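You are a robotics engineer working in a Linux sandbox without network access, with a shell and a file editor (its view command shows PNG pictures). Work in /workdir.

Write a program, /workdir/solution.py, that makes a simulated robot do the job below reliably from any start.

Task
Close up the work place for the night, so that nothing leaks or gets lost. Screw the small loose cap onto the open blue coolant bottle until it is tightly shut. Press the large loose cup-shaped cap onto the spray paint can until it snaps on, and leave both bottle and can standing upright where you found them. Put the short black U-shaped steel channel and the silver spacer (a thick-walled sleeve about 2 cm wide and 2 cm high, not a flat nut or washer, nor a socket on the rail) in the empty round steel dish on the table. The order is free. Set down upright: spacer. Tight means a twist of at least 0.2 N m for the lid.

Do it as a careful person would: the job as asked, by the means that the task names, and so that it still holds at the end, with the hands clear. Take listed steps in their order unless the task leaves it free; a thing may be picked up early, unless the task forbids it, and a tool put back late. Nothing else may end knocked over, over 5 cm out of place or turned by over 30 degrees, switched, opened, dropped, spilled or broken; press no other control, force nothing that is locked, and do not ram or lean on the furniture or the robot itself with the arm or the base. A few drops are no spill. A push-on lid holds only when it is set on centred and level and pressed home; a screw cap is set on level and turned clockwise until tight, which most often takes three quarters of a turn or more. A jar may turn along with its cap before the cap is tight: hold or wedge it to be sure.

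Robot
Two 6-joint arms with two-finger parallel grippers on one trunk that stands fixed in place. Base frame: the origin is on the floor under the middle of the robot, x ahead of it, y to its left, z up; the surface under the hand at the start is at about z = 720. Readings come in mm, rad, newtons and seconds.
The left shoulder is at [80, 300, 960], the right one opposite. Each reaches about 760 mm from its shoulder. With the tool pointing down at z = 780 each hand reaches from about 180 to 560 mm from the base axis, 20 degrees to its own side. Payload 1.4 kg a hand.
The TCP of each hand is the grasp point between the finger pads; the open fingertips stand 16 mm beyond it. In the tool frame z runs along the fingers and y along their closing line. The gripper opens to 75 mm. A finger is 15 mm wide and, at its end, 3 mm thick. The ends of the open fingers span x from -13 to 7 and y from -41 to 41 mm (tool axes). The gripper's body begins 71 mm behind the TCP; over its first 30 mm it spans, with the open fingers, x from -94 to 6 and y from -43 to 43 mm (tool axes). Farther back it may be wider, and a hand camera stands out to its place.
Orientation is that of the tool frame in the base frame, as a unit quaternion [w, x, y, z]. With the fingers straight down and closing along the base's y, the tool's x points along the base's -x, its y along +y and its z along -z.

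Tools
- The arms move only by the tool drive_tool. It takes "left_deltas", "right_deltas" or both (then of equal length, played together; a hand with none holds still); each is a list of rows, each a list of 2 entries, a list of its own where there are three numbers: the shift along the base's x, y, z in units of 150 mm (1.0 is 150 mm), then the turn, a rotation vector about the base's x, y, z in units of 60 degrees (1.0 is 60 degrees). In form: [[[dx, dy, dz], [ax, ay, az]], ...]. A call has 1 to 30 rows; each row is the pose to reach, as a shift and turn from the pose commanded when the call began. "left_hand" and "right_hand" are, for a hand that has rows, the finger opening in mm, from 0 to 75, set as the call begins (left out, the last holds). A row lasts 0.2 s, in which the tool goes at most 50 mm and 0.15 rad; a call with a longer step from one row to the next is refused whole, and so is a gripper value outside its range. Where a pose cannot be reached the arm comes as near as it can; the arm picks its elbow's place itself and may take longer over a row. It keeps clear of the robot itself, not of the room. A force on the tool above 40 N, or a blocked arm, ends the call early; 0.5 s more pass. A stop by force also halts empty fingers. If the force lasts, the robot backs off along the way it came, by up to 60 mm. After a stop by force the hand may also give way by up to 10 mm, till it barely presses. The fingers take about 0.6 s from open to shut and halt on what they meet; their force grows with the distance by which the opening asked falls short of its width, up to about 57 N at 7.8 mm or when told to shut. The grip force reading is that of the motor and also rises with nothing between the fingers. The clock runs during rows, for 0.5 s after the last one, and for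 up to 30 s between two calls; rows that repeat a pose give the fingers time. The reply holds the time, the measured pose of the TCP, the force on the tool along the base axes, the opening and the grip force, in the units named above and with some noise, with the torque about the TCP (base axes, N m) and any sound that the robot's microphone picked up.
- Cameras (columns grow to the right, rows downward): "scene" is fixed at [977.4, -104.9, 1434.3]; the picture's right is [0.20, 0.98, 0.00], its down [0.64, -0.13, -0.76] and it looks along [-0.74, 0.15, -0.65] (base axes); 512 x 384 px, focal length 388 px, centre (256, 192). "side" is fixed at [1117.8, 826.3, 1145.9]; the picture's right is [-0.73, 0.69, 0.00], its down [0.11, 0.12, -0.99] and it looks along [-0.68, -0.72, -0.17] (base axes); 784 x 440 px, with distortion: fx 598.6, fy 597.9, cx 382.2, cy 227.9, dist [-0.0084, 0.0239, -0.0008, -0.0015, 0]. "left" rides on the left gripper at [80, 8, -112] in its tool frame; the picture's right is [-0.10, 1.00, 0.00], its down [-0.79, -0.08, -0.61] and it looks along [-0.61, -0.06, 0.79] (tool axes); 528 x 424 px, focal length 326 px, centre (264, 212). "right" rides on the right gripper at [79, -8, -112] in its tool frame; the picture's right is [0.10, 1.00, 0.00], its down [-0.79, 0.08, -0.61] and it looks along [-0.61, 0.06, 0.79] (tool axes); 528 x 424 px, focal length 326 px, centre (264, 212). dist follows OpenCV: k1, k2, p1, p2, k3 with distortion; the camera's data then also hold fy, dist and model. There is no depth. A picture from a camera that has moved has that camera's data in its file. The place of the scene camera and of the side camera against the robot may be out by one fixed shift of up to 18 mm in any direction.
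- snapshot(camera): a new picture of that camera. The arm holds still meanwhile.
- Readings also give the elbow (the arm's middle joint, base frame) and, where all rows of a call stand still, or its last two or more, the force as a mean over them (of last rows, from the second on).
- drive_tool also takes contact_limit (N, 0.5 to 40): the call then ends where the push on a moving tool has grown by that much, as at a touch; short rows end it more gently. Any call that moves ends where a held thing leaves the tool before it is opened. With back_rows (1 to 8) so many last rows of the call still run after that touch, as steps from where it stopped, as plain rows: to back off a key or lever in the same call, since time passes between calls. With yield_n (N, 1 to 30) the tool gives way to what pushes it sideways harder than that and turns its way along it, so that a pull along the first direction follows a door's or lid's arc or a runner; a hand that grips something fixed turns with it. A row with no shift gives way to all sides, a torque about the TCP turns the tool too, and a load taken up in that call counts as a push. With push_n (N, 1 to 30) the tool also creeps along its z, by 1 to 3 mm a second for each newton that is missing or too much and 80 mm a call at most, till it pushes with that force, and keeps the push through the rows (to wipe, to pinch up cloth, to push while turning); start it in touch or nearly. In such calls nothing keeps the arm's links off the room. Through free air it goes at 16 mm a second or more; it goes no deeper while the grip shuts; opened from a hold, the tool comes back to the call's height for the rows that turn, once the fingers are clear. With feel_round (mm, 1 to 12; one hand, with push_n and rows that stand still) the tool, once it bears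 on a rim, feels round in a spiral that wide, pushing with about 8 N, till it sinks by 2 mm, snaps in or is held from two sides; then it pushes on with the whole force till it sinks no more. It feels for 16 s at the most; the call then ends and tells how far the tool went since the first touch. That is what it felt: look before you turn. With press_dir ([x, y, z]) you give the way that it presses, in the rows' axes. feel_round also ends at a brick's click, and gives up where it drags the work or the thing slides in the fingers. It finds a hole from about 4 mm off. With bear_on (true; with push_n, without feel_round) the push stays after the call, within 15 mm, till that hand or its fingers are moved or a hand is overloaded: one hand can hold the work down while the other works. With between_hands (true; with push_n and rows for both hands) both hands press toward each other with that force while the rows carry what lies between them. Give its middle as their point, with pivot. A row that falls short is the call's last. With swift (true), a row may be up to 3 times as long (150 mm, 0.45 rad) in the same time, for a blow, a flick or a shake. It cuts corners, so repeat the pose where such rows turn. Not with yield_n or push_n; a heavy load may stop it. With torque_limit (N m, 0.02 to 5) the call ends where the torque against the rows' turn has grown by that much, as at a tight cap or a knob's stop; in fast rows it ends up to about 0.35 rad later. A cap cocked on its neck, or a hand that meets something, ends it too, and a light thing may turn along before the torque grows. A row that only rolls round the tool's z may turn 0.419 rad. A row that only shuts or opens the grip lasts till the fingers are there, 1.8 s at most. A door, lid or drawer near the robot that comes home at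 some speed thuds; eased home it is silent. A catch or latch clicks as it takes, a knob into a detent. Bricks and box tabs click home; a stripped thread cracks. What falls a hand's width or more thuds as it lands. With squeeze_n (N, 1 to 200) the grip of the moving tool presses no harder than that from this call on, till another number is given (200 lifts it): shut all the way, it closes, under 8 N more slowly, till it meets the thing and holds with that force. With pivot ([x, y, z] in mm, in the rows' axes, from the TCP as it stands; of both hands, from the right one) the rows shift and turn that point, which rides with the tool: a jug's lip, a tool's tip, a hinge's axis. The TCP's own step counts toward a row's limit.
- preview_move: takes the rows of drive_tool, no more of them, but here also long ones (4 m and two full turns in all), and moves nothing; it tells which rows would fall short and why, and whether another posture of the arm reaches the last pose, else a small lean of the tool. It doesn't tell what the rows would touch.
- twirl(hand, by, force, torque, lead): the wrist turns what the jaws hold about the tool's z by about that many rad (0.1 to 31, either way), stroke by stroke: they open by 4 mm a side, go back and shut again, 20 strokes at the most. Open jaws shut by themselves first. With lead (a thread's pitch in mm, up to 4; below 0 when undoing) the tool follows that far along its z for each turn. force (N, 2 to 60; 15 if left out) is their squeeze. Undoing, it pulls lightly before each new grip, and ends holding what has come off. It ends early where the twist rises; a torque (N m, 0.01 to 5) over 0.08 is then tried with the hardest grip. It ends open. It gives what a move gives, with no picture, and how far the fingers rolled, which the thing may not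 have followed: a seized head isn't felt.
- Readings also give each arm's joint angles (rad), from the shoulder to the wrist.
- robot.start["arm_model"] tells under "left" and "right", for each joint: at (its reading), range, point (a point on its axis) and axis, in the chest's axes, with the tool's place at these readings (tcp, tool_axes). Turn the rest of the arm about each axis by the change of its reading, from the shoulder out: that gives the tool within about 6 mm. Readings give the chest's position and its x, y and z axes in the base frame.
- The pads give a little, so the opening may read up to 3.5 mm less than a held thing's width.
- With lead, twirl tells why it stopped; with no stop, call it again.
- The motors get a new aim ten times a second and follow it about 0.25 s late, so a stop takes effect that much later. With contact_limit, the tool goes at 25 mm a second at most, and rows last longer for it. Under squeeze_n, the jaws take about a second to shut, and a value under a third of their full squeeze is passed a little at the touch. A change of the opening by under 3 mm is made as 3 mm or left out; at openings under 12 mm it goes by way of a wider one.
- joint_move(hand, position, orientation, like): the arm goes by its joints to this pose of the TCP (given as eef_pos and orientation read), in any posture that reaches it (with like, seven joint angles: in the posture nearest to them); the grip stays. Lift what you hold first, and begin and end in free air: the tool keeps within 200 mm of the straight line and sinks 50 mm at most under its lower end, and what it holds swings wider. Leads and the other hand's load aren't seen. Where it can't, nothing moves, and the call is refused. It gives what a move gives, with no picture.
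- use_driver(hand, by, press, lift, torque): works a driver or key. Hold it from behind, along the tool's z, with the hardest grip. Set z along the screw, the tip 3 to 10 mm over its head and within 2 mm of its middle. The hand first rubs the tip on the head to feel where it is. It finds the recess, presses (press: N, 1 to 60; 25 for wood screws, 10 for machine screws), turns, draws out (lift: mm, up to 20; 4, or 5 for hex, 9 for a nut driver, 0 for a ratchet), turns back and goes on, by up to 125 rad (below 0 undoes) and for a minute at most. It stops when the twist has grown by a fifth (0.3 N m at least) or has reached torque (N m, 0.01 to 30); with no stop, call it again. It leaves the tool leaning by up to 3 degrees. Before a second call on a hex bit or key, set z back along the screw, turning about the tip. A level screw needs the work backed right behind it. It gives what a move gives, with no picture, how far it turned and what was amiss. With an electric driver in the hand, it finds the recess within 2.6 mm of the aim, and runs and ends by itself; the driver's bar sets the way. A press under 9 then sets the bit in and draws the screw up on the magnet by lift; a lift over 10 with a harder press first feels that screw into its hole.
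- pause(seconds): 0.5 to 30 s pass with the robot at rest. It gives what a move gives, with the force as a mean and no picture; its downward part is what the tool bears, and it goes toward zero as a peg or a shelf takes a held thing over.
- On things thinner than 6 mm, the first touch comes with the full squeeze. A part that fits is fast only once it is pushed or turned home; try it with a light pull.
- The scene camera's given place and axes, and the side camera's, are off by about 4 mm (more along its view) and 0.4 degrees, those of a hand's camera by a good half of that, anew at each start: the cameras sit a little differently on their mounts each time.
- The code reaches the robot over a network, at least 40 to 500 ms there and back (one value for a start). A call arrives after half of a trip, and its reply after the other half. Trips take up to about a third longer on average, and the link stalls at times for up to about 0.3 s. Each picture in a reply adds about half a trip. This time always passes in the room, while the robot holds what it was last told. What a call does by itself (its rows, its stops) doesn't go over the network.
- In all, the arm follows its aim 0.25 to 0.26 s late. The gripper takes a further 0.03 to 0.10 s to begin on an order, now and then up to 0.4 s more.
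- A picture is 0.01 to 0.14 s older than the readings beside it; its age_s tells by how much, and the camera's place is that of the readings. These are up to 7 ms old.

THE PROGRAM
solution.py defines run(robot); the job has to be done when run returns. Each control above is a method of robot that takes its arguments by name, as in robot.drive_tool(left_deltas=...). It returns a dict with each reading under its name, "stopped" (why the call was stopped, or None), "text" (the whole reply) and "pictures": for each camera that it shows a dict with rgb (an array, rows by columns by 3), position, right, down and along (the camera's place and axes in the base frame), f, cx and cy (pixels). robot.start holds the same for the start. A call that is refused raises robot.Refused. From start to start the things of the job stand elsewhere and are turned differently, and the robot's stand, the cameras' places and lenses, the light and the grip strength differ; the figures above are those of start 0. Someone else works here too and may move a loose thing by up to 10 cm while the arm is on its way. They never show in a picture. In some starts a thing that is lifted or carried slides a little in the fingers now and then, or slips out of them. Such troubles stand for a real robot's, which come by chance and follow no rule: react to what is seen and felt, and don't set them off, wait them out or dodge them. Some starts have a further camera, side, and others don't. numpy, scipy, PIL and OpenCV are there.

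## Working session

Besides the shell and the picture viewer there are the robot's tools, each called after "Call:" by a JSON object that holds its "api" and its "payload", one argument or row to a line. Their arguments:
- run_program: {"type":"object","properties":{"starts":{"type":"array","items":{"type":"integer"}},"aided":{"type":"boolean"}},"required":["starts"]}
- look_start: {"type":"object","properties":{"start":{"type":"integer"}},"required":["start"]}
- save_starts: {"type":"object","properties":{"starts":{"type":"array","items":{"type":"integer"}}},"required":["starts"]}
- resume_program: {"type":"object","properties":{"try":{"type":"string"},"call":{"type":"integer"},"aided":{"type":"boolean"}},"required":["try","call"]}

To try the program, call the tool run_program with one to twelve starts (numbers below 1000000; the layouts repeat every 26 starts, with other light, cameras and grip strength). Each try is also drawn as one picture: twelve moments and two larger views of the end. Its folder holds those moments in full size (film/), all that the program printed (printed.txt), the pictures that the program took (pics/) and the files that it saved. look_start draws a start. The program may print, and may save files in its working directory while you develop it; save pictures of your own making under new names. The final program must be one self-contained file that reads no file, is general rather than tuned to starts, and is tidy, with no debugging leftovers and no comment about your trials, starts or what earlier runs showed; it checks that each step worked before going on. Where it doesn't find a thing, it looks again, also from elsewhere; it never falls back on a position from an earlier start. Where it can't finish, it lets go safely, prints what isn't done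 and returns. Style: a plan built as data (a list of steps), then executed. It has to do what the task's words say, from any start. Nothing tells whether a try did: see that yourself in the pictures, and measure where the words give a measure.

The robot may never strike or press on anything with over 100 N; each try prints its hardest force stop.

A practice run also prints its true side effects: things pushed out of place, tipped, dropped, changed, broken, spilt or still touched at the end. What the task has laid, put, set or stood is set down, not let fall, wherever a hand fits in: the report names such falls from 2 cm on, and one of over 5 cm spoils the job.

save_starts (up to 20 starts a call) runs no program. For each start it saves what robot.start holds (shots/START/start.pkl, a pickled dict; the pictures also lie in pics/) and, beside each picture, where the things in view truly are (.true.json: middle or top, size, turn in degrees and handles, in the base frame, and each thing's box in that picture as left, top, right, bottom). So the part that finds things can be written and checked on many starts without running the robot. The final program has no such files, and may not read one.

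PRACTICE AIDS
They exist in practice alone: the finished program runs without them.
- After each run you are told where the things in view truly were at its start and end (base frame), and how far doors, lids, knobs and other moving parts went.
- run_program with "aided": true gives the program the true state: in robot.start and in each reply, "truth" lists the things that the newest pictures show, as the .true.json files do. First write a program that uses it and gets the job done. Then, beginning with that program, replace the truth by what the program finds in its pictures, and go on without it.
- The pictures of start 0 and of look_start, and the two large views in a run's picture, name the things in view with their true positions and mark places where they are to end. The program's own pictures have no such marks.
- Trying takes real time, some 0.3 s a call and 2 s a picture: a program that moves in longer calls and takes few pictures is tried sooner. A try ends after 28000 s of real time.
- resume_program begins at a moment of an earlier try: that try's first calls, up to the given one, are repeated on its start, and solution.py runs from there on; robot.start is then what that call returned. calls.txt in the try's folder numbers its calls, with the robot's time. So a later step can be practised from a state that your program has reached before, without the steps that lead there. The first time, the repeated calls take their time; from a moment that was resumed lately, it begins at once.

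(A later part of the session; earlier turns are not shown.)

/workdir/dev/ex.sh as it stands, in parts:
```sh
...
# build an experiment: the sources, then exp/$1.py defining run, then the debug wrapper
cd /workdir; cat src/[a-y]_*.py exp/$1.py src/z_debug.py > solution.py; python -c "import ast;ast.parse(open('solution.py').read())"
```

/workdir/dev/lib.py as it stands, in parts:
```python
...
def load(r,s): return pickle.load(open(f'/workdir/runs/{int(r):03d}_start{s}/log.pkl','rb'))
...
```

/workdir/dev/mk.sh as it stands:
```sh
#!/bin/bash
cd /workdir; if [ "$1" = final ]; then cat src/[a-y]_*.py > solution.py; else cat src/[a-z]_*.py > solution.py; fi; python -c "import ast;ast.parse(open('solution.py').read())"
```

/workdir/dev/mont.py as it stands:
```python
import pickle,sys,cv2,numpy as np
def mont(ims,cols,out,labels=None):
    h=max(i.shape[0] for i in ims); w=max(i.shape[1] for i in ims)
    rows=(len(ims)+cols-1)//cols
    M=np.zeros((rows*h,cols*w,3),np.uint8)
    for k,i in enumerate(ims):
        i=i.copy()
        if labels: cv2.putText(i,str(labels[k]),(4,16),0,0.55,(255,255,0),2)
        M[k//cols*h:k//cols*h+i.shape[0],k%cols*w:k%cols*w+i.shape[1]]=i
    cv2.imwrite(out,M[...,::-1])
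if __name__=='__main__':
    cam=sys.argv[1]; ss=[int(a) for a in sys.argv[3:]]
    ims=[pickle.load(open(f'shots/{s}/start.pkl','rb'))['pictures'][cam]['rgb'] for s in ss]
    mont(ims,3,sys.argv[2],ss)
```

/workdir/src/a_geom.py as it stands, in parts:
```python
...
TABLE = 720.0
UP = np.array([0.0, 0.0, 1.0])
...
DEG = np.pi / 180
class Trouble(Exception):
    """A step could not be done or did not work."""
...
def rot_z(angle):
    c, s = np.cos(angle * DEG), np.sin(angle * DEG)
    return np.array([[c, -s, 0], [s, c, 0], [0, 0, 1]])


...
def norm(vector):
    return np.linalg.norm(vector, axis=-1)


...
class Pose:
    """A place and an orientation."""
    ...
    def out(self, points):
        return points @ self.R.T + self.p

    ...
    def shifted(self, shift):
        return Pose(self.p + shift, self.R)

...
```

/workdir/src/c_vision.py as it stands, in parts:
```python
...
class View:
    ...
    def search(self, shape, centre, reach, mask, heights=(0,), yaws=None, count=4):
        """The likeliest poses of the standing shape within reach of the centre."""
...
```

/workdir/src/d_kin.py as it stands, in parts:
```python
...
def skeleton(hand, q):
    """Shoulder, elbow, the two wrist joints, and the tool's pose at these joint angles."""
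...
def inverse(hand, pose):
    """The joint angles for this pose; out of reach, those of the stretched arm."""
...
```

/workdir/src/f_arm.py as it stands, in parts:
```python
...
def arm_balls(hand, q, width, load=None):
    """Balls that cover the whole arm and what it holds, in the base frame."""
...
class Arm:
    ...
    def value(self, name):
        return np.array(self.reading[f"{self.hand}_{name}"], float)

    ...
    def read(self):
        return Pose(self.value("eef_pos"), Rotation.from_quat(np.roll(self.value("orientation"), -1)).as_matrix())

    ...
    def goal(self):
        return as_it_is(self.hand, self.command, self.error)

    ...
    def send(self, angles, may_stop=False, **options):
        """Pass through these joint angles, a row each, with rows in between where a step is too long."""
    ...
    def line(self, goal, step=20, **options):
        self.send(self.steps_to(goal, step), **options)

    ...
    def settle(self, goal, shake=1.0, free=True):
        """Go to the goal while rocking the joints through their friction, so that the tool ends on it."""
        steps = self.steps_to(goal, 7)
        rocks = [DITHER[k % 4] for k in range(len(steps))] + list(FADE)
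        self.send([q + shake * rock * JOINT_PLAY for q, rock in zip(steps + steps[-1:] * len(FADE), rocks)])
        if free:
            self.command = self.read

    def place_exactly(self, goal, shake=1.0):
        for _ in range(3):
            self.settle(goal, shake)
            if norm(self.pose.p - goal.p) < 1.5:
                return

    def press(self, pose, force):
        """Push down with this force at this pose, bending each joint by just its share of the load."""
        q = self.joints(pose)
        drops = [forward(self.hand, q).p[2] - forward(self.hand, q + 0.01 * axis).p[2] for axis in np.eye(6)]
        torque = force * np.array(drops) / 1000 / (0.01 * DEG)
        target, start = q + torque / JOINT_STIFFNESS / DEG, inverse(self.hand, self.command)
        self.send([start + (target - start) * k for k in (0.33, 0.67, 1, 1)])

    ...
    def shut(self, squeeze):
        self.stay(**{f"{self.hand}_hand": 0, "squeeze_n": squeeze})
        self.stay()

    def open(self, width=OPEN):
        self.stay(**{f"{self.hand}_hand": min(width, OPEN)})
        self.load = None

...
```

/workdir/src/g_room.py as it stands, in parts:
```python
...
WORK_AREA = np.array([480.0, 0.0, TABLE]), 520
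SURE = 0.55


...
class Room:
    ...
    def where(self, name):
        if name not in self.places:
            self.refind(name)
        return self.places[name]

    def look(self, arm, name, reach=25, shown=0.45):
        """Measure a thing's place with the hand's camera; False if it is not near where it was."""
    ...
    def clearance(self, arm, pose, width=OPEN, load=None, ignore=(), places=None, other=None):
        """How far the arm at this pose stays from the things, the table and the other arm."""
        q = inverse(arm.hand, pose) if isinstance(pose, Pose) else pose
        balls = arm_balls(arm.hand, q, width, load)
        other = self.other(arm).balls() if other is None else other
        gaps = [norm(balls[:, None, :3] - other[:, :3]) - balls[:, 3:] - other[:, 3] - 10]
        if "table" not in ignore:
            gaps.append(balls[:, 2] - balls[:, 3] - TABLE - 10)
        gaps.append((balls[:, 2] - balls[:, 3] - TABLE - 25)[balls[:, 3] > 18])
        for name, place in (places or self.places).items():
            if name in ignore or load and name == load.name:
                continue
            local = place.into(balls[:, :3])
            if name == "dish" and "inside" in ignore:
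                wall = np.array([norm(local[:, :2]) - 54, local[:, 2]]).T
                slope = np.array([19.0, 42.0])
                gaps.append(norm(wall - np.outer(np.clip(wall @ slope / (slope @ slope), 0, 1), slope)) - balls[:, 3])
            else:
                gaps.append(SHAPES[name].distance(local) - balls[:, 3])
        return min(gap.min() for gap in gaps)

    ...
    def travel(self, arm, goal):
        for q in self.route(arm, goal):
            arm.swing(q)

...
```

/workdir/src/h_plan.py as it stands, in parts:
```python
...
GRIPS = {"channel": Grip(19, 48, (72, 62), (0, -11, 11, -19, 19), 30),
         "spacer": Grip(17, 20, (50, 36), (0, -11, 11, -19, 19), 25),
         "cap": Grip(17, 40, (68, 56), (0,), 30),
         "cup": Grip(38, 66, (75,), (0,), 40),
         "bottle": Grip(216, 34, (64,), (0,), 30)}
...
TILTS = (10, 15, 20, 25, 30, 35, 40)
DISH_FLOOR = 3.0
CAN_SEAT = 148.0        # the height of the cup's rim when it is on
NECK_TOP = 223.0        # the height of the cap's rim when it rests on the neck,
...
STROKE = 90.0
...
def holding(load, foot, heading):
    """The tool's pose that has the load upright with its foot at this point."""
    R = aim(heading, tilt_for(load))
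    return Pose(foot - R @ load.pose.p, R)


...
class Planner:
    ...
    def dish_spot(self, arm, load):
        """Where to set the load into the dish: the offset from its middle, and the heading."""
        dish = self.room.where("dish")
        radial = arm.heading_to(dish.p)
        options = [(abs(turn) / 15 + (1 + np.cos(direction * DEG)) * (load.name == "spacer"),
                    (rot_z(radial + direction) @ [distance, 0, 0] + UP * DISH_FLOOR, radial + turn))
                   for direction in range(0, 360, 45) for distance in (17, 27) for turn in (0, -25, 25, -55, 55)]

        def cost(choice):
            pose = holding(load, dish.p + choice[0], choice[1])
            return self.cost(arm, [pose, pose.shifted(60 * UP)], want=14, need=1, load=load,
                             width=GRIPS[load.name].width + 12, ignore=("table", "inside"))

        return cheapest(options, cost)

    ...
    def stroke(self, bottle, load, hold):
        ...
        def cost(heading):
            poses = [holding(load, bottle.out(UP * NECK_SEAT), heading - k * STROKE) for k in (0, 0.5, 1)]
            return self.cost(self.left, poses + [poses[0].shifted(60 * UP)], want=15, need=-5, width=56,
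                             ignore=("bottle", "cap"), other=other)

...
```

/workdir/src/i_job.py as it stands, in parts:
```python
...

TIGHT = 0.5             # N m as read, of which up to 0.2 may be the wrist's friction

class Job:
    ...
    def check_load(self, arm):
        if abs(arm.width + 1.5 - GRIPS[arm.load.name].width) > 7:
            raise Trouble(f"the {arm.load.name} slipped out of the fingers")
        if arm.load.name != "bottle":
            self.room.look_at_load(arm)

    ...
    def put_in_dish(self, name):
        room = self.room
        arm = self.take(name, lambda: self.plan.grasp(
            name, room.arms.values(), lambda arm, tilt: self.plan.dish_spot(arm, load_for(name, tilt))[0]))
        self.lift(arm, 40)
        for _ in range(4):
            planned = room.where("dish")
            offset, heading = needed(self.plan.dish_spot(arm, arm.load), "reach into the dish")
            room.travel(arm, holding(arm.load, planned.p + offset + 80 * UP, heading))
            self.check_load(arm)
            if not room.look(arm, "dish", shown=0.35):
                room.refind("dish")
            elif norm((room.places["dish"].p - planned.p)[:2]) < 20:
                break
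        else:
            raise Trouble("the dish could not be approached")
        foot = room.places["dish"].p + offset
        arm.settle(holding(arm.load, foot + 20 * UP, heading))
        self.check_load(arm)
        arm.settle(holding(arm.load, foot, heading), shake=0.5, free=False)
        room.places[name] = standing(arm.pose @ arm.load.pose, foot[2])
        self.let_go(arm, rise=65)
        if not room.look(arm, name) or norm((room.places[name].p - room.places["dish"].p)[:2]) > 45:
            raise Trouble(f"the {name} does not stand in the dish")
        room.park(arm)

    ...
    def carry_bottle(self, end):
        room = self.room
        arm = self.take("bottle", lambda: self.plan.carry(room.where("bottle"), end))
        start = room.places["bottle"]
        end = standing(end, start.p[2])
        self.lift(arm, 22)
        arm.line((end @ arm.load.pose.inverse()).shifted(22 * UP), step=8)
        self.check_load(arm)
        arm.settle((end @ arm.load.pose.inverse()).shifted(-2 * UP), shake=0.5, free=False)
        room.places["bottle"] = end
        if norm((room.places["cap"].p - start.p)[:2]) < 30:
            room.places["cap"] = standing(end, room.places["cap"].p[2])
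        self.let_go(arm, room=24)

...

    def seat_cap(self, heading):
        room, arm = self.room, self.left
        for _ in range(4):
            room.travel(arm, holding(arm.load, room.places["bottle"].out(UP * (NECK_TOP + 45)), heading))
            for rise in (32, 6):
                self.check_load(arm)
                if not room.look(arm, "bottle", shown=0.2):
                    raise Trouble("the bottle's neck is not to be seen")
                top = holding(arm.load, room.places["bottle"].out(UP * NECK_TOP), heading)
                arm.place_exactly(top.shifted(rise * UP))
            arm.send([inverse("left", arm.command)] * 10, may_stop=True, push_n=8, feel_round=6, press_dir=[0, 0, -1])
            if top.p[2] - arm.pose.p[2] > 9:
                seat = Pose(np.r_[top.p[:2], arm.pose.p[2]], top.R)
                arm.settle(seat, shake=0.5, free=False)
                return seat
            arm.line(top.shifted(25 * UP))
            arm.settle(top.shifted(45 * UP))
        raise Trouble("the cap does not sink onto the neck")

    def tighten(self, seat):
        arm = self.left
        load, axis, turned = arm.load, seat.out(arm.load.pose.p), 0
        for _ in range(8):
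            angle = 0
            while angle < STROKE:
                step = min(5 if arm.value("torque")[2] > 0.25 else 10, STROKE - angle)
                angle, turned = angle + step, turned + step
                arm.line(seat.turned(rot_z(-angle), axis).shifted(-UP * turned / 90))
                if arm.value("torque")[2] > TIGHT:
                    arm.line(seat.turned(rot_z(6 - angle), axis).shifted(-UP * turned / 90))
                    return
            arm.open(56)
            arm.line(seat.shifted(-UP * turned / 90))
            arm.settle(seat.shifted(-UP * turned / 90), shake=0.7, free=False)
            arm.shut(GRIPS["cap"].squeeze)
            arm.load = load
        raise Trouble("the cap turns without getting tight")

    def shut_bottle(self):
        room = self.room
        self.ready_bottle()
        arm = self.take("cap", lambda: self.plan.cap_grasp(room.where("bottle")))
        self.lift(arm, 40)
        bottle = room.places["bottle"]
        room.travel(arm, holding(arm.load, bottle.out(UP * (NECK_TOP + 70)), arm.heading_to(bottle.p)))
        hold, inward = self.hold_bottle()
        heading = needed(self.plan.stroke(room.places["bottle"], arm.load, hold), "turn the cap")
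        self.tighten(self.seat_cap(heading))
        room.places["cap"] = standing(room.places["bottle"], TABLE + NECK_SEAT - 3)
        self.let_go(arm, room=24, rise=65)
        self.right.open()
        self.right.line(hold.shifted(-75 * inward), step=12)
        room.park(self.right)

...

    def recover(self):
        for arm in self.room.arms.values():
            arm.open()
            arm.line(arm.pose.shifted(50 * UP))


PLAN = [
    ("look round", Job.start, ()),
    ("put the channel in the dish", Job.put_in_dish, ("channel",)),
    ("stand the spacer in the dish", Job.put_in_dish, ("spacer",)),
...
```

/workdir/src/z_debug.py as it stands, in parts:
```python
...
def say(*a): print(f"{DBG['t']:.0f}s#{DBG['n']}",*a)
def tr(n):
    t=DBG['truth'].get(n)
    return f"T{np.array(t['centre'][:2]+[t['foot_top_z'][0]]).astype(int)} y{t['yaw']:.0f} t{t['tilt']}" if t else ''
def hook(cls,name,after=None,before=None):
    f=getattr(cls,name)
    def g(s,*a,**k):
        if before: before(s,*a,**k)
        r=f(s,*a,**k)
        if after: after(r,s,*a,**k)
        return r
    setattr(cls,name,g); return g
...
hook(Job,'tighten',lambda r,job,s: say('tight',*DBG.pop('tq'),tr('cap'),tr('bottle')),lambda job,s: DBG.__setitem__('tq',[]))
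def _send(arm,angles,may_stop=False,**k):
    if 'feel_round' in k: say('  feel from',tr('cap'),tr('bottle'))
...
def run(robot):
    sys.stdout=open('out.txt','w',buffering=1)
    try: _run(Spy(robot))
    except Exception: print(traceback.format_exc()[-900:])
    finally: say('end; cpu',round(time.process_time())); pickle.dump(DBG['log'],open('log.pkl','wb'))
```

```bash
cd /workdir; cat > dev/selfc.py <<'E'
import sys; sys.path.insert(0,'/workdir/dev')
from lib import *; import re
o=pickle.load(open('/workdir/runs/024_start0/probe.pkl','rb'))
def short(t):
    m=re.search(r'short by ([\d.]+) mm',t); return float(m.group(1)) if m else 0
B=[(inverse('right',Pose(*e[1])),short(e[-1]),Pose(*e[1])) for e in o if e[0]=='body' and 'other arm' not in e[-1]]
from scipy.optimize import differential_evolution
balls=[arm_balls('right',q,75)[:-2] for q,_,_ in B]; y=np.array([s>0 for _,s,_ in B])
def gap(x,b):
    d=np.c_[b[:,0]-x[0],np.maximum(x[1]-b[:,2],b[:,2]-x[2])]
    return (norm(d.clip(0))+d.max(1).clip(None,0)-b[:,3]).min()
def loss(x):
    g=np.array([gap(x,b[-7:-2]) for b in balls]); return (np.where(y,g,-g).clip(0)).sum()
r=differential_evolution(loss,[(50,200),(800,950),(900,1000)],seed=0,maxiter=25,popsize=8); print(r.x,r.fun)
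g=np.array([gap(r.x,b[-7:-2]) for b in balls]); print(np.sort(g[y]).round()[-10:],np.sort(g[~y]).round()[:10])
for q,s,P in B:
    if 0<s<14: print(s,skeleton('right',q)[0][2:].round().ravel(),round(90-np.degrees(np.arcsin(-P.R[2,2]))))
A=[]
for e in o:
    if e[0]=='arms':
        a=arm_balls('right',inverse('right',Pose(*e[1])),75); b=arm_balls('left',inverse('left',Pose(*e[2])),75)
        d=norm(a[:,None,:3]-b[:,:3])-a[:,3:]-b[:,3]; i,j=np.unravel_index(d.argmin(),d.shape); A.append((d.min(),short(e[-1]),i,j))
A=np.array(A); 
for lo in range(-40,60,10): m=(A[:,0]>=lo)&(A[:,0]<lo+10); print(lo,m.sum(),(A[m,1]>0).sum(),A[m,1].max() if m.any() else '',collections.Counter(A[m&(A[:,1]>0),2].astype(int).tolist()).most_common(3))
E
python dev/selfc.py
```

```text
[ 127.9  889.8 1000. ] 338.6826277194109
[ 8. 10. 10. 10. 12. 14. 14. 16. 20. 34.] [-30. -29. -25. -19. -17. -12. -10.  -9.  -5.  -5.]
4.0 [203.  83. 870. 229. 152. 867.] 88
10.0 [207. 152. 977. 219. 189. 915.] 35
4.0 [191.  70. 886. 215. 140. 881.] 88
4.0 [ 140. -124. 1065.  159.  -80. 1008.] 60
6.0 [167.  76. 967. 184. 137. 928.] 60
10.0 [198.  99. 856. 222. 169. 851.] 88
4.0 [209.  57. 835. 237. 124. 818.] 80
13.0 [215.  21. 988. 232.  56. 925.] 35
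-40 5 5 70.0 [(37, 5)]
-30 9 8 65.0 [(37, 6), (38, 2)]
-20 17 16 45.0 [(37, 15), (38, 1)]
-10 35 24 32.0 [(37, 18), (29, 6)]
0 43 6 21.0 [(37, 6)]
10 33 0 0.0 []
20 40 0 0.0 []
30 47 0 0.0 []
40 64 0 0.0 []
50 3 0 0.0 []
```

```bash
cd /workdir; cat > dev/selfc2.py <<'E'
exec(open('/workdir/dev/selfc.py').read().split('def gap')[0])
S=np.array([s for _,s,_ in B]); allb=np.array(balls)
def gaps(x,b):
    d=np.stack([b[...,0]-x[0],np.maximum(x[1]-b[...,2],b[...,2]-x[2])],-1)
    return norm(d.clip(0))+d.max(-1).clip(None,0)-b[...,3]
def loss(x):
    g=gaps(x,allb).min(1); return (np.where(y,g,-g).clip(0)).sum()
r=differential_evolution(loss,[(50,220),(700,950),(800,1000)],seed=0,maxiter=60,popsize=12); print(r.x,r.fun)
g=gaps(r.x,allb); 
for i in np.argsort(g.min(1))[:60]:
    if (g[i].min()<0)!=y[i]: print(round(g[i].min()),S[i],g[i].argmin(),allb[i,g[i].argmin()].round(),B[i][0].round())
print(np.sort(g.min(1)[y])[-5:].round())
E
python dev/selfc2.py
```

```text
[162.4 824.4 848.9] 15.331534856959284
-4 0.0 36 [178. 186. 883.  42.] [ 76.  62.  87. -42. -54. -14.]
-4 0.0 36 [197. 129. 865.  42.] [ 72.  56. 102. -35. -21. -13.]
0 0.0 35 [184.  53. 819.  22.] [ 67.  30. 120. -13. -46. -37.]
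0 0.0 35 [157.  97. 871.  22.] [ 68.  42.  88.  23. -23. -37.]
0 0.0 35 [ 169. -145.  804.   22.] [ 50.  22. 147. -23.  -3.  -4.]
0 4.0 38 [209.  57. 835.  46.] [ 67.  69.  96. -62. -39.  -8.]
0 10.0 35 [157. 138. 802.  22.] [ 72.  60.  70.  17. -14. -21.]
0 4.0 38 [191.  70. 886.  46.] [ 71.  60.  99. -65. -59.  -3.]
1 4.0 34 [135. -92. 872.  22.] [ 66.  -5. 148.  -3. -49. -42.]
4 6.0 33 [181. 132. 829.  14.] [ 74.  46. 102. -26. -19. -12.]
[0. 0. 0. 1. 4.]
```

```bash
cd /workdir; python - <<'E'
import re
def sub(f,a,b):
    s=open(f).read(); assert a in s,(f,a); open(f,'w').write(s.replace(a,b,1))
sub('src/g_room.py','''        gaps.append((balls[:, 2] - balls[:, 3] - TABLE - 25)[balls[:, 3] > 18])
''','''        gaps.append((balls[:, 2] - balls[:, 3] - TABLE - 25)[balls[:, 3] > 18])
        beyond = np.maximum(balls[:-2, :3] - CHEST[1], CHEST[0] - balls[:-2, :3])
        gaps.append(norm(beyond.clip(0)) - balls[:-2, 3])
''')
sub('src/g_room.py','SURE = 0.55\n','CHEST = np.array([[-100, -400, 815], [165, 400, 860]])\nSURE = 0.55\n')
sub('src/h_plan.py','DISH_FLOOR = 3.0','DISH_FLOOR = 14.0')
sub('src/h_plan.py','want=15, need=-5, width=56','want=15, need=2, width=56')
sub('src/h_plan.py','''        options = [(abs(turn) / 15 + (1 + np.cos(direction * DEG)) * (load.name == "spacer"),
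                    (rot_z(radial + direction) @ [distance, 0, 0] + UP * DISH_FLOOR, radial + turn))
                   for direction in range(0, 360, 45) for distance in (17, 27) for turn in (0, -25, 25, -55, 55)]
''','''        if load.name == "channel":      # lengthwise along the far wall, which leaves the most room
            spots = [(abs(turn) / 10 + (24 - far) * 1.5, far, turn, turn)
                     for turn in range(-80, 81, 20) for far in (24, 16, 0, -24)]
        else:
            spots = [(abs(turn) / 15 + distance / 8, distance, direction, turn) for direction in range(0, 360, 30)
                     for distance in (14, 24, 32) for turn in (0, -25, 25, -55, 55)]
        options = [(effort, (rot_z(radial + direction) @ [distance, 0, 0] + UP * DISH_FLOOR, radial + turn))
                   for effort, distance, direction, turn in spots]
''')
sub('src/f_arm.py','''    def press(self''','''    def rest(self):
        """Take back whatever push the arm has been left with."""
        pose = self.read
        self.reading = self.robot.joint_move(hand=self.hand, like=self.value("joint angles").tolist(),
                                             position=pose.p.tolist(), orientation=self.value("orientation").tolist())
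        self.command = pose

    def touch(self, goal, beyond=7):
        """Sink to the goal's height, and on if need be, till the load bears on something; then ease off."""
        for depth in beyond + np.array([0, 7, 14]):
            self.settle(goal.shifted(-depth * UP), shake=0.6, free=False)
            if self.pose.p[2] > goal.p[2] - depth + 2:
                break
        found = Pose(np.r_[goal.p[:2], self.pose.p[2]], goal.R)
        self.settle(found, shake=0.6, free=False)
        return found

    def press(self''')
sub('src/i_job.py','arm.settle(holding(arm.load, foot, heading), shake=0.5, free=False)','arm.touch(holding(arm.load, foot, heading), beyond=4)')
sub('src/i_job.py','arm.settle((end @ arm.load.pose.inverse()).shifted(-2 * UP), shake=0.5, free=False)','arm.place_exactly((end @ arm.load.pose.inverse()).shifted(12 * UP))\n        arm.touch(end @ arm.load.pose.inverse())')
s=open('src/i_job.py').read()
a=s.index('    def seat_cap'); b=s.index('    def shut_bottle')
s=s[:a]+'''    def seat_cap(self, heading):
        """Set the cap on the neck; it is on when it has sunk well below the height at which it bears on the rim."""
        room, arm = self.room, self.left
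        rim = None
        room.travel(arm, holding(arm.load, room.places["bottle"].out(UP * (NECK_TOP + 45)), heading))
        for attempt in range(6):
            self.check_load(arm)
            if not room.look(arm, "bottle", shown=0.2):
                raise Trouble("the bottle's neck is not to be seen")
            top = holding(arm.load, room.places["bottle"].out(UP * NECK_TOP), heading)
            if rim is None:
                aside = top.shifted(rot_z(heading) @ [0, 7, 0])
                arm.place_exactly(aside.shifted(14 * UP))
                rim = arm.touch(aside).p[2]
                arm.line(aside.shifted(30 * UP), step=8)
                continue
            top.p[2] = rim
            top.p[:2] += (attempt > 1) * 3 * rot_z(90 * attempt)[:2, 0]
            arm.place_exactly(top.shifted(7 * UP))
            arm.settle(top.shifted(-20 * UP), free=False)
            rim = max(rim, arm.pose.p[2])
            if arm.pose.p[2] > rim - 10:
                arm.send([inverse("left", arm.command)] * 10, may_stop=True, push_n=8, feel_round=6, press_dir=[0, 0, -1])
                arm.rest()
            if arm.pose.p[2] < rim - 10:
                seat = Pose(arm.pose.p, top.R)
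                arm.settle(seat.shifted(-3 * UP), shake=0.6, free=False)
                return Pose(arm.pose.p, top.R)
            arm.line(top.shifted(30 * UP), step=8)
            arm.settle(top.shifted(30 * UP))
        raise Trouble("the cap does not sink onto the neck")

    def twist(self):
        """The twist on the cap as the turning and the holding hand feel it."""
        return self.left.value("torque")[2], -self.left.reading["right_torque"][2]

    def tighten(self, seat):
        arm = self.left
        load, axis, turned = arm.load, seat.out(arm.load.pose.p), 0
        for _ in range(8):
            angle = 0
            while angle < STROKE:
                step = min(5 if self.twist()[0] > 0.25 else 10, STROKE - angle)
                angle, turned = angle + step, turned + step
                arm.line(seat.turned(rot_z(-angle), axis).shifted(-UP * turned / 90))
                tight = self.twist()[0] > TIGHT and self.twist()[1] > TIGHT / 2
                if tight:
                    break
            arm.line(seat.turned(rot_z(10 * self.twist()[0] / 1.6 - angle), axis).shifted(-UP * turned / 90))
            if tight:
                return
            arm.open(68)
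            arm.line(seat.shifted(-UP * turned / 90))
            arm.settle(seat.shifted(-UP * turned / 90), shake=0.7, free=False)
            arm.shut(GRIPS["cap"].squeeze)
            arm.load = load
        raise Trouble("the cap turns without getting tight")

'''+s[b:]
s=s.replace('TIGHT = 0.5  ','TIGHT = 0.55 ')
a=s.index('    def recover'); b=s.index('PLAN = [')
s=s[:a]+'''    def recover(self):
        for arm in self.room.arms.values():
            if arm.load and arm.width > 10:
                raise SystemExit
            arm.open()
            arm.line(arm.pose.shifted(50 * UP))


'''+s[b:]
open('src/i_job.py','w').write(s)
sub('src/z_debug.py',"    except Exception:","    except SystemExit: pass\n    except Exception:")
sub('src/z_debug.py',"def _send(","hook(Arm,'touch',lambda r,arm,g,**k: say('  touch',round(r.p[2]-g.p[2],1),tr(arm.load.name) if arm.load else ''))\ndef _send(")
E
python dev/plantest.py; dev/mk.sh
```

```text
0 ch r h23 t30 l-11 o62 c66| sp r h45 t20 l0 o50 c4| cup r h40 t20 l0 o75 c4| bot [0 0] 0 cap l h-57 t20 l0 o68 c46| t4
1 ch l h-2 t25 l0 o72 c18| sp l h-52 t20 l0 o50 c8| cup r h70 t10 l0 o75 c21| bot [0 0] 0 cap l h-72 t20 l0 o68 c21| t3
2 ch l h-0 t20 l0 o72 c13| sp l h12 t10 l0 o50 c20| cup r h-14 t15 l0 o75 c7| bot [0 0] 0 cap l h39 t20 l0 o68 c20| t2
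3 ch l h-86 t40 l0 o72 c42| sp l h-28 t30 l0 o50 c8| cup r h54 t20 l0 o75 c6| bot [0 0] 0 cap l h-56 t20 l0 o68 c11| t1
4 ch l h-33 t35 l0 o72 c17| sp l h25 t25 l11 o50 c43| cup r h40 t10 l0 o75 c22| bot [0 0] 0 cap l h18 t15 l0 o68 c37| t3
5 ch r h-4 t35 l0 o72 c31| sp r h45 t20 l0 o50 c4| cup r h-21 t15 l0 o75 c34| bot [0 0] 0 cap l h4 t20 l0 o68 c10| t1
6 ch r h110 t40 l0 o72 c53| sp r h19 t30 l0 o50 c9| cup r h-27 t25 l0 o75 c11| bot [0 0] -56 cap l h-30 t30 l0 o68 c16| t3
7 ch l h-36 t40 l0 o72 c57| sp l h-40 t30 l0 o50 c17| cup r h9 t15 l0 o75 c18| bot [0 0] -85 cap l h-56 t20 l0 o68 c12| t4
8 ch l h-41 t40 l0 o72 c46| sp l h-30 t30 l0 o50 c11| cup r h39 t20 l0 o75 c4| bot [0 0] 66 cap l h-56 t20 l0 o68 c12| t5
9 ch r h86 t40 l0 o72 c57| sp r h3 t30 l0 o50 c12| cup r h78 t40 l0 o75 c26| bot [0 0] 54 cap l h-1 t20 l0 o68 c10| t4
10 ch r h23 t30 l0 o72 c13| sp r h50 t20 l0 o50 c6| cup r h46 t20 l0 o75 c4| bot [-40   0] -18 cap l h9 t20 l0 o68 c10| t5
11 ch r h-74 t30 l0 o72 c32| sp r h40 t20 l0 o50 c4| cup r h78 t20 l0 o75 c9| bot [0 0] 0 cap l h29 t25 l0 o68 c12| t1
12 ch l h-61 t25 l0 o72 c10| sp l h-75 t35 l0 o50 c30| cup r h10 t20 l0 o75 c0| bot [0 0] -41 cap l h3 t15 l0 o68 c17| t9
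13 ch l h-7 t20 l0 o62 c46| sp l h-11 t30 l0 o50 c10| cup r h16 t20 l0 o75 c0| bot [-40   0] -50 cap l h-66 t20 l0 o68 c26| t8
14 ch r h-1 t30 l0 o72 c15| sp r h43 t35 l0 o50 c18| cup r h48 t20 l0 o75 c6| bot [0 0] 0 cap l h-1 t20 l0 o68 c34| t1
15 ch r h7 t30 l0 o72 c17| sp r h-25 t25 l0 o50 c14| cup r h-12 t15 l0 o75 c17| bot [0 0] 0 cap l h-76 t30 l0 o68 c18| t1
16 ch r h-4 t35 l0 o72 c24| sp r h61 t30 l0 o50 c15| cup r h48 t10 l0 o75 c23| bot [0 0] 0 cap l h-61 t25 l0 o68 c23| t1
17 ch r h-27 t30 l0 o72 c23| sp r h42 t35 l0 o50 c21| cup r h69 t15 l0 o75 c13| bot [0 0] 0 cap l h34 t20 l0 o68 c19| t2
18 ch l h-41 t30 l0 o72 c14| sp r h52 t30 l0 o50 c13| cup r h-20 t20 l0 o75 c4| bot [0 0] -41 cap l h18 t15 l0 o68 c29| t7
19 ch r h46 t25 l0 o72 c14| sp r h47 t20 l0 o50 c10| cup r h18 t20 l0 o75 c2| bot [0 0] 0 cap l h29 t25 l0 o68 c29| t2
20 ch r h59 t25 l0 o72 c11| sp r h-4 t35 l0 o50 c32| cup r h-20 t10 l0 o75 c35| bot [0 0] 0 cap l h-27 t15 l0 o68 c42| t3
21 ch r h-4 t40 l0 o72 c39| sp r h37 t25 l0 o50 c6| cup r h-6 t15 l0 o75 c10| bot [0 0] -51 cap l h19 t20 l0 o68 c16| t5
22 ch l h-16 t40 l0 o72 c40| sp r h79 t30 l0 o50 c22| cup r h39 t20 l0 o75 c4| bot [0 0] 0 cap l h19 t20 l0 o68 c8| t2
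23 ch r h-34 t35 l0 o72 c34| sp r h5 t30 l0 o50 c20| cup r h-42 t20 l0 o75 c6| bot [0 0] 58 cap l h-16 t20 l0 o68 c6| t2
24 ch r h59 t40 l0 o72 c84| sp r h43 t35 l0 o50 c33| cup r h-22 t25 l0 o75 c15| bot [0 0] -49 cap l h5 t30 l0 o68 c15| t5
25 ch l h8 t40 l0 o72 c51| sp l h-44 t30 l0 o50 c9| cup r h-21 t20 l0 o75 c4| bot [0 0] 0 cap l h-56 t20 l0 o68 c10| t1
```

Call:
{"api": "run_program", "payload": {
  "starts": [0,1,6,7],
  "aided": true
}}

```text
start 0: the program ran to its end; ended at 260 s after 138 calls; force stops 0; side effects: spray paint/cap is still touched; picture: runs/025_start0/film.png
truly, at the start (base frame, mm): coolant bottle middle [430.0, 225.0, 831.0], turned -151.0 degrees; spray can middle [346.0, -219.0, 809.0], turned -113.0 degrees; steel channel middle [333.0, -127.0, 733.0], turned 113.0 degrees; dish top [562.0, -40.0, 734.0], turned 83.0 degrees; steel spacer middle [349.0, -12.0, 730.0], turned -147.0 degrees; lid middle [520.0, -220.0, 746.0], turned -90.0 degrees; cross screwdriver middle [615.0, -400.0, 735.0], turned -86.0 degrees; lid middle [540.0, 200.0, 731.0], turned -90.0 degrees; flat screwdriver middle [665.0, -420.0, 735.0], turned -83.0 degrees; washer middle [600.0, 290.0, 721.0], turned -90.0 degrees; washer middle [600.0, 350.0, 721.0], turned -90.0 degrees; steel parts dish middle [562.0, -40.0, 741.0], turned 83.0 degrees; washer middle [608.0, 320.0, 721.0], turned -90.0 degrees; nut middle [607.0, 454.0, 724.0], turned -40.0 degrees; nut middle [601.0, 482.0, 724.0], turned -65.0 degrees; sponge middle [750.0, -330.0, 736.0]
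truly, at the end (base frame, mm): coolant bottle middle [430.0, 225.0, 831.0], turned -151.0 degrees; spray can middle [346.0, -219.0, 809.0], turned -113.0 degrees; steel channel middle [335.0, -129.0, 733.0], turned 112.0 degrees; dish top [562.0, -40.0, 734.0], turned 83.0 degrees; steel spacer middle [548.0, -49.0, 744.0], turned -164.0 degrees; lid middle [286.0, -298.0, 999.0], turned -126.0 degrees; lid middle [540.0, 200.0, 731.0], turned -90.0 degrees; cross screwdriver middle [615.0, -400.0, 735.0], turned -86.0 degrees
truly, parts that move: pliers handle turns from 0 (shut) to 28 (open) degrees: 0 at the start, 0 to 0 on the way, 0 at the end

start 1: the program ran to its end; ended at 403 s after 201 calls; force stops 0; side effects: none; picture: runs/025_start1/film.png
truly, at the start (base frame, mm): coolant bottle middle [396.0, 195.0, 831.0], turned -87.0 degrees; spray can middle [414.0, -266.0, 809.0], turned -64.0 degrees; steel channel middle [372.0, -70.0, 733.0], turned -92.0 degrees; dish top [542.0, 35.0, 734.0], turned -154.0 degrees; steel spacer middle [323.0, -40.0, 730.0], turned -88.0 degrees; lid middle [540.0, 200.0, 731.0], turned -90.0 degrees; washer middle [600.0, 290.0, 721.0], turned -90.0 degrees; lid middle [520.0, -220.0, 746.0], turned -90.0 degrees; washer middle [600.0, 350.0, 721.0], turned -90.0 degrees; washer middle [608.0, 320.0, 721.0], turned -90.0 degrees; nut middle [607.0, 454.0, 724.0], turned -40.0 degrees; nut middle [601.0, 482.0, 724.0], turned -65.0 degrees; nut middle [595.0, 510.0, 724.0], turned -90.0 degrees; steel parts dish middle [542.0, 35.0, 741.0], turned -154.0 degrees; cross screwdriver middle [615.0, -400.0, 735.0], turned -86.0 degrees; hex key middle [730.0, 430.0, 722.0], turned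 -140.0 degrees
truly, at the end (base frame, mm): coolant bottle middle [394.0, 195.0, 832.0], turned -89.0 degrees; spray can middle [414.0, -266.0, 809.0], turned -64.0 degrees; steel channel middle [554.0, 31.0, 747.0], turned -118.0 degrees; dish top [542.0, 35.0, 734.0], turned -154.0 degrees; steel spacer middle [512.0, 35.0, 744.0], turned -64.0 degrees; lid middle [394.0, 195.0, 936.0], turned 95.0 degrees; lid middle [414.0, -266.0, 893.0], turned -155.0 degrees; washer middle [600.0, 290.0, 721.0], turned -90.0 degrees; washer middle [600.0, 350.0, 721.0], turned -90.0 degrees; washer middle [608.0, 320.0, 721.0], turned -90.0 degrees; cross screwdriver middle [615.0, -400.0, 735.0], turned -86.0 degrees
truly, parts that move: pliers handle turns from 0 (shut) to 28 (open) degrees: 0 at the start, 0 to 0 on the way, 0 at the end

start 6: the program ran to its end; ended at 281 s after 150 calls; force stops 0; side effects: spray paint/cap is still touched; picture: runs/025_start6/film.png
truly, at the start (base frame, mm): coolant bottle middle [484.0, 101.0, 831.0], turned 119.0 degrees; spray can middle [499.0, -345.0, 809.0], turned -158.0 degrees; steel channel middle [480.0, -74.0, 733.0], turned -160.0 degrees; dish top [648.0, -108.0, 734.0], turned -149.0 degrees; steel spacer middle [505.0, -147.0, 730.0], turned 25.0 degrees; lid middle [620.0, -270.0, 746.0], turned -90.0 degrees; lid middle [640.0, 150.0, 731.0], turned -90.0 degrees; washer middle [700.0, 300.0, 721.0], turned -90.0 degrees; washer middle [700.0, 240.0, 721.0], turned -90.0 degrees; washer middle [708.0, 270.0, 721.0], turned -90.0 degrees; steel parts dish middle [648.0, -108.0, 741.0], turned -149.0 degrees; nut middle [707.0, 404.0, 724.0], turned -40.0 degrees; nut middle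 [701.0, 432.0, 724.0], turned -65.0 degrees; nut middle [695.0, 460.0, 724.0], turned -90.0 degrees; cross screwdriver middle [715.0, -450.0, 735.0], turned -86.0 degrees; socket middle [712.0, 536.0, 742.0], turned -90.0 degrees
truly, at the end (base frame, mm): coolant bottle middle [484.0, 101.0, 831.0], turned 119.0 degrees; spray can middle [499.0, -345.0, 809.0], turned -158.0 degrees; steel channel middle [667.0, -100.0, 747.0], turned 108.0 degrees; dish top [648.0, -108.0, 734.0], turned -149.0 degrees; steel spacer middle [627.0, -119.0, 744.0], turned 23.0 degrees; lid middle [283.0, -296.0, 996.0], turned -63.0 degrees
truly, parts that move: pliers handle turns from 0 (shut) to 28 (open) degrees: 0 at the start, 0 to 0 on the way, 0 at the end

start 7: the program ran to its end; ended at 369 s after 157 calls; force stops 0; side effects: motor oil is still touched; motor oil/cap is still touched; picture: runs/025_start7/film.png
truly, at the start (base frame, mm): coolant bottle middle [444.0, 155.0, 831.0], turned -45.0 degrees; spray can middle [496.0, -314.0, 809.0], turned 7.0 degrees; steel channel middle [558.0, -105.0, 733.0], turned 54.0 degrees; dish top [614.0, 32.0, 734.0], turned 163.0 degrees; steel spacer middle [386.0, 27.0, 730.0], turned 137.0 degrees; lid middle [570.0, -220.0, 746.0], turned -90.0 degrees; lid middle [590.0, 200.0, 731.0], turned -90.0 degrees; washer middle [650.0, 290.0, 721.0], turned -90.0 degrees; washer middle [650.0, 350.0, 721.0], turned -90.0 degrees; washer middle [658.0, 320.0, 721.0], turned -90.0 degrees; cross screwdriver middle [665.0, -400.0, 735.0], turned -86.0 degrees; nut middle [657.0, 454.0, 724.0], turned -40.0 degrees; nut middle [651.0, 482.0, 724.0], turned -65.0 degrees; flat screwdriver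 middle [715.0, -420.0, 735.0], turned -83.0 degrees; nut middle [645.0, 510.0, 724.0], turned -90.0 degrees; steel parts dish middle [614.0, 32.0, 741.0], turned 163.0 degrees
truly, at the end (base frame, mm): coolant bottle middle [443.0, 156.0, 832.0], turned -133.0 degrees; spray can middle [497.0, -313.0, 809.0], turned 6.0 degrees; steel channel middle [608.0, 34.0, 747.0], turned 84.0 degrees; dish top [614.0, 32.0, 734.0], turned 163.0 degrees; steel spacer middle [386.0, 27.0, 730.0], turned 137.0 degrees; lid middle [445.0, 155.0, 956.0], turned -36.0 degrees; steel parts dish middle [614.0, 32.0, 741.0], turned 163.0 degrees; washer middle [650.0, 290.0, 721.0], turned -90.0 degrees; washer middle [658.0, 320.0, 721.0], turned -90.0 degrees; washer middle [650.0, 350.0, 721.0], turned -90.0 degrees; nut middle [657.0, 454.0, 724.0], turned -40.0 degrees; long tube offcut middle [817.0, 55.0, 728.0], turned -90.0 degrees; nut middle [651.0, 482.0, 724.0], turned -65.0 degrees; nut middle [645.0, 510.0, 724.0], turned -90.0 degrees
truly, parts that move: pliers handle turns from 0 (shut) to 28 (open) degrees: 0 at the start, 0 to 0 on the way, 0 at the end
```

```bash
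cd /workdir; cat > dev/o.sh <<'E'
#!/bin/bash
# o.sh START [regex] [run]: the latest try's log on that start
d=$(ls -d /workdir/runs/${3:-*}_start${1:-*} | tail -1); echo $d; sed -e 's/\.0\b//g; s/\. / /g; s/[][(),'"'"']//g; s/  */ /g; s/^[0-9]*s#/#/' $d/out.txt | grep -E "${2:-.}" | cut -c1-230
E
for s in 0 1; do dev/o.sh $s; done
```

```text
/workdir/runs/025_start0
#17 survey -1.7 0.4 3.9 1.4 0 3.6 2.8 -4 -2.2 -0.9 0.4 3 bottle430 226 can 346 -220 cap540 203 channel 333 -128 cup 523 -220 dish562 -40 spacer349 -12
#23 7 look r channel 340.3 -133.9 714.6 y113 q0.84 s1.00 T 333 -127 720 y113 t0
#25 8 look r channel 339.3 -133.2 714.8 y112 q0.83 s1.00 T 333 -127 720 y113 t0
#26 at channel right h22 t35 l-11 o62 0.4 0.1 0.3 T 333 -127 720 y113 t0
Not done: put the channel in the dish the grip on the channel is 51 mm wide.
#36 9 look r spacer 352.7 -17 717.3 y-0 q0.83 s1.00 T349 -12 720 y-147 t0
#40 10 look r spacer 354 -17 715.9 y0 q0.83 s1.00 T349 -12 720 y-147 t0
#41 at spacer right h45 t25 l0 o50 0.4 0 0.4 T349 -12 720 y-147 t0
#45 11 load spacer pinch -0.8 -0.9 18.1 tilt24.2 q0.84 w19 350.6 -20.5 748 T345 -16 752 y-147 t1
#48 12 load spacer pinch -0 0.3 17.3 tilt25.9 q0.73 w19 544.6 -46.4 817.6 T541 -43 820 y-164 t1
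#49 13 look r dish 565.2 -42.9 718.5 y0 q0.89 s0.57 T562 -40 720 y83 t0
#51 14 load spacer pinch -0.6 -0.8 17.9 tilt24.4 q0.79 w19 550.7 -48.4 749.8 T547 -47 754 y-164 t1
#53 touch 0 T548 -49 734 y-164 t1
#53 release T548 -49 734 y-164 t1
#56 let go spacerT548 -49 734 y-164 t0
#57 15 look r spacer 553.1 -49.8 729.9 y-0 q0.71 s1.00 T548 -49 734 y-164 t0
#62 16 look r cup 520.3 -220.3 719.7 y-0 q0.61 s1.00 T 520 -220 720 y-90 t0
#66 17 look r cup 519.4 -221.7 720.1 y-0 q0.64 s1.00 T 520 -220 720 y-90 t0
#67 at cup right h40 t20 l0 o75 1.5 0.3 2.3 T 520 -220 720 y-90 t0
#71 18 load cup pinch -6.2 -3.4 51.4 tilt23.8 q0.60 w64.6 518 -218.6 737.5 T 516 -220 748 y-90 t1
#74 19 load cup pinch 0.7 1.4 41.8 tilt20.6 q0.84 w64.6 340.4 -223.4 953.8 T 339 -219 953 y-114 t3
#75 20 look r can FAILED 346.6 -222.9 716.9 y-0 q0.41 s0.45 T 346 -219 720 y-113 t0
#88 refound can 344.9 -220 720 T 346 -219 720 y-113 t0
#90 28 load cup pinch 0.5 1.6 42 tilt20.2 q0.85 w64.6 344.7 -218.7 947.3 T 345 -214 948 y-114 t1
#91 29 look r can FAILED T 346 -219 720 y-113 t0
#104 refound can 349.6 -225.3 720 T 346 -219 720 y-113 t0
#106 37 load cup pinch 0.4 1.8 42.1 tilt20 q0.81 w64.6 347.6 -227.1 945.5 T 348 -223 947 y-115 t0
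#107 38 look r can FAILED 346.7 -222.2 717.2 y-0 q0.51 s0.46 T 346 -219 720 y-113 t0
#120 refound can 345.1 -220.7 720 T 346 -219 720 y-113 t0
#122 46 load cup pinch 0.3 1.7 42 tilt19.4 q0.83 w64.3 344.5 -221.5 948.5 T 345 -217 949 y-111 t2
#123 47 look r can FAILED 346.7 -222.6 717 y-0 q0.53 s0.49 T 346 -219 720 y-113 t0
#136 refound can 349.7 -225.2 720 T 346 -219 720 y-113 t0
Not done: press the cup onto the can the can could not be approached.
#138 end; cpu 31
/workdir/runs/025_start1
#17 survey 3.3 -1.2 -1.3 1.9 2 4.1 -2.2 3.3 2.3 -2 -3.3 2.6 bottle394 198 can 412 -265 cap539 203 channel369 -68 cup 520 -219 dish540 36 spacer320 -37
#22 7 look l channel 373.4 -64.6 721.3 y88 q0.84 s1.00 T372 -70 720 y-92 t0
#24 8 look l channel 371.6 -65.6 722.1 y88 q0.82 s1.00 T372 -70 720 y-92 t0
#25 at channel left h-2 t25 l0 o72 1 -0.7 2.3 T372 -70 720 y-92 t0
#29 9 load channel pinch -0.4 -2.9 40.4 tilt23.7 q0.78 w46.9 366.7 -60.3 730.2 T367 -64 727 y-92 t0
#32 10 load channel pinch -0.4 -2.8 40.6 tilt23.5 q0.76 w46.9 550.3 29.1 812.7 T548 22 810 y-118 t2
#33 11 look l dish 544 42.8 722.5 y-0 q0.92 s0.37 T542 35 720 y-154 t0
#35 12 load channel pinch -0.7 -0.3 38.9 tilt28 q0.61 w46.9 551.7 37.9 749.2 T550 32 744 y-118 t3
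#37 touch 0.6 T554 31 735 y-118 t1
#37 release T554 31 735 y-118 t1
#40 let go channelT554 31 734 y-118 t0
#41 13 look l channel 557.4 37.6 736 y62 q0.76 s1.00 T554 31 734 y-118 t0
#48 14 look l spacer 322.3 -36.7 721.1 y0 q0.84 s1.00 T323 -40 720 y-88 t0
#51 15 look l spacer 323.5 -36.2 721.4 y-0 q0.76 s1.00 T323 -40 720 y-88 t0
#52 at spacer left h-52 t20 l0 o50 -0.4 -0.7 0 T323 -40 720 y-88 t0
#56 16 load spacer pinch 0.6 -0.7 16.3 tilt20.5 q0.90 w18.5 319.3 -32.2 754.1 T320 -36 751 y-88 t1
#58 17 load spacer pinch 0.9 -0.9 16.1 tilt20.1 q0.83 w18.5 510.2 39.3 819.6 T508 33 818 y-64 t1
#59 18 look l dish 545.2 40.6 721.2 y-0 q0.83 s0.88 T542 35 720 y-154 t0
#61 19 load spacer pinch 0.7 -0.5 16.4 tilt19.2 q0.86 w18.5 511.3 41.2 750.1 T509 36 749 y-64 t1
#63 touch 1.5 T512 35 735 y-64 t1
#63 release T512 35 735 y-64 t1
#66 let go spacerT512 35 734 y-64 t0
#67 20 look l spacer 513.8 39.5 736.3 y0 q0.85 s1.00 T512 35 734 y-64 t0
#74 21 look r cup 515.3 -218.8 721.7 y0 q0.57 s1.00 T 520 -220 720 y-90 t0
#76 22 look r cup 516.4 -224.5 726 y-0 q0.68 s1.00 T 520 -220 720 y-90 t0
#77 at cup right h70 t10 l0 o75 0.5 0.7 -0.9 T 520 -220 720 y-90 t0
#81 23 load cup pinch -0.3 0.9 37.9 tilt11.1 q0.83 w64.9 511.7 -225.7 756.8 T 515 -221 750 y-90 t1
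#85 24 load cup pinch 0.9 0.8 37.7 tilt10.2 q0.72 w64.9 414.8 -264.6 943.7 T 418 -261 938 y-154 t1
#86 25 look r can 412.1 -269 721.5 y-0 q0.88 s0.59 T 414 -266 720 y-64 t0
#91 | heard: snap
#91 press 16 -2 -0.7 -1.8 -2.7 0.3 12.1 T 414 -266 866 y-155 t1
#92 press 21 -2.5 -0.7 -0.8 -0.2 0.2 18.9 T 414 -266 867 y-155 t0
#93 press 0 -1.9 0.7 3.3 1 -0.2 2.4 T 414 -266 867 y-155 t0
#93 release T 414 -266 867 y-155 t0
#96 let go cupT 414 -266 867 y-155 t0
#97 spot 394.1 197.9 720 96 stay
#102 26 look l cap 540.9 205.7 723.9 y0 q0.91 s1.00 T540 200 720 y-90 t0
#106 27 look l cap 541.4 205.5 724.3 y0 q0.88 s1.00 T540 200 720 y-90 t0
#107 at cap left h-71 t20 l0 o68 -0.6 0.8 1 T540 200 720 y-90 t0
#111 28 load cap pinch -0.2 -0.4 18.1 tilt20.2 q0.94 w38.9 538 207.1 755.8 T536 200 751 y-90 t1
#117 29 look r bottle 373.7 208.6 720.5 y97 q0.67 s0.86 T396 195 720 y-87 t0
#119 30 look r bottle 377.1 209.9 716.1 y93 q0.71 s0.81 T396 195 720 y-87 t0
#123 hold 379.3 174.2 825 w 55.3 T392 195 720 y-88 t0
#125 31 load cap pinch -0 -0.7 18 tilt20.1 q0.94 w38.4 379.6 209.8 984.8 T382 210 982 y6 t0
#126 32 look l bottle 389.2 194.9 718.6 y89 q0.80 s0.56 T391 195 720 y-88 t0
#130 touch 3 T388 200 944 y6 t0
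#132 33 load cap pinch -0 -0.6 18.1 tilt20.3 q0.91 w38.4 384.7 200.6 970.6 T387 200 968 y6 t0
#133 34 look l bottle 390.8 196.7 717.5 y89 q0.75 s0.64 T391 195 720 y-88 t0
#135 feel from T395 196 943 y6 t2 T391 195 720 y-88 t0
#136 | the left tool went since the first touch: -0.1 1.3 0.6
#140 35 load cap pinch -0.1 -0.5 18.1 tilt23.9 q0.92 w38.4 389.7 196.2 973.5 T392 195 970 y6 t4
#141 36 look l bottle 388.7 196.3 720 y87 q0.73 s0.65 T391 195 720 y-88 t0
#144 seated 29 T392 194 928 y6 t0 T392 194 720 y-88 t0
#192 tight 10 13 9 8 5 14 14 9 5 8 -5 8 8 9 12 11 8 13 7 10 1 -5 10 12 10 11 6 11 14 32 43 46 -8 1 65 -2 T394 196 925 y95 t1 T394 196 720 y-89 t0
#192 release T394 196 925 y95 t1
#195 let go capT394 196 925 y95 t0
#201 end; cpu 31
```

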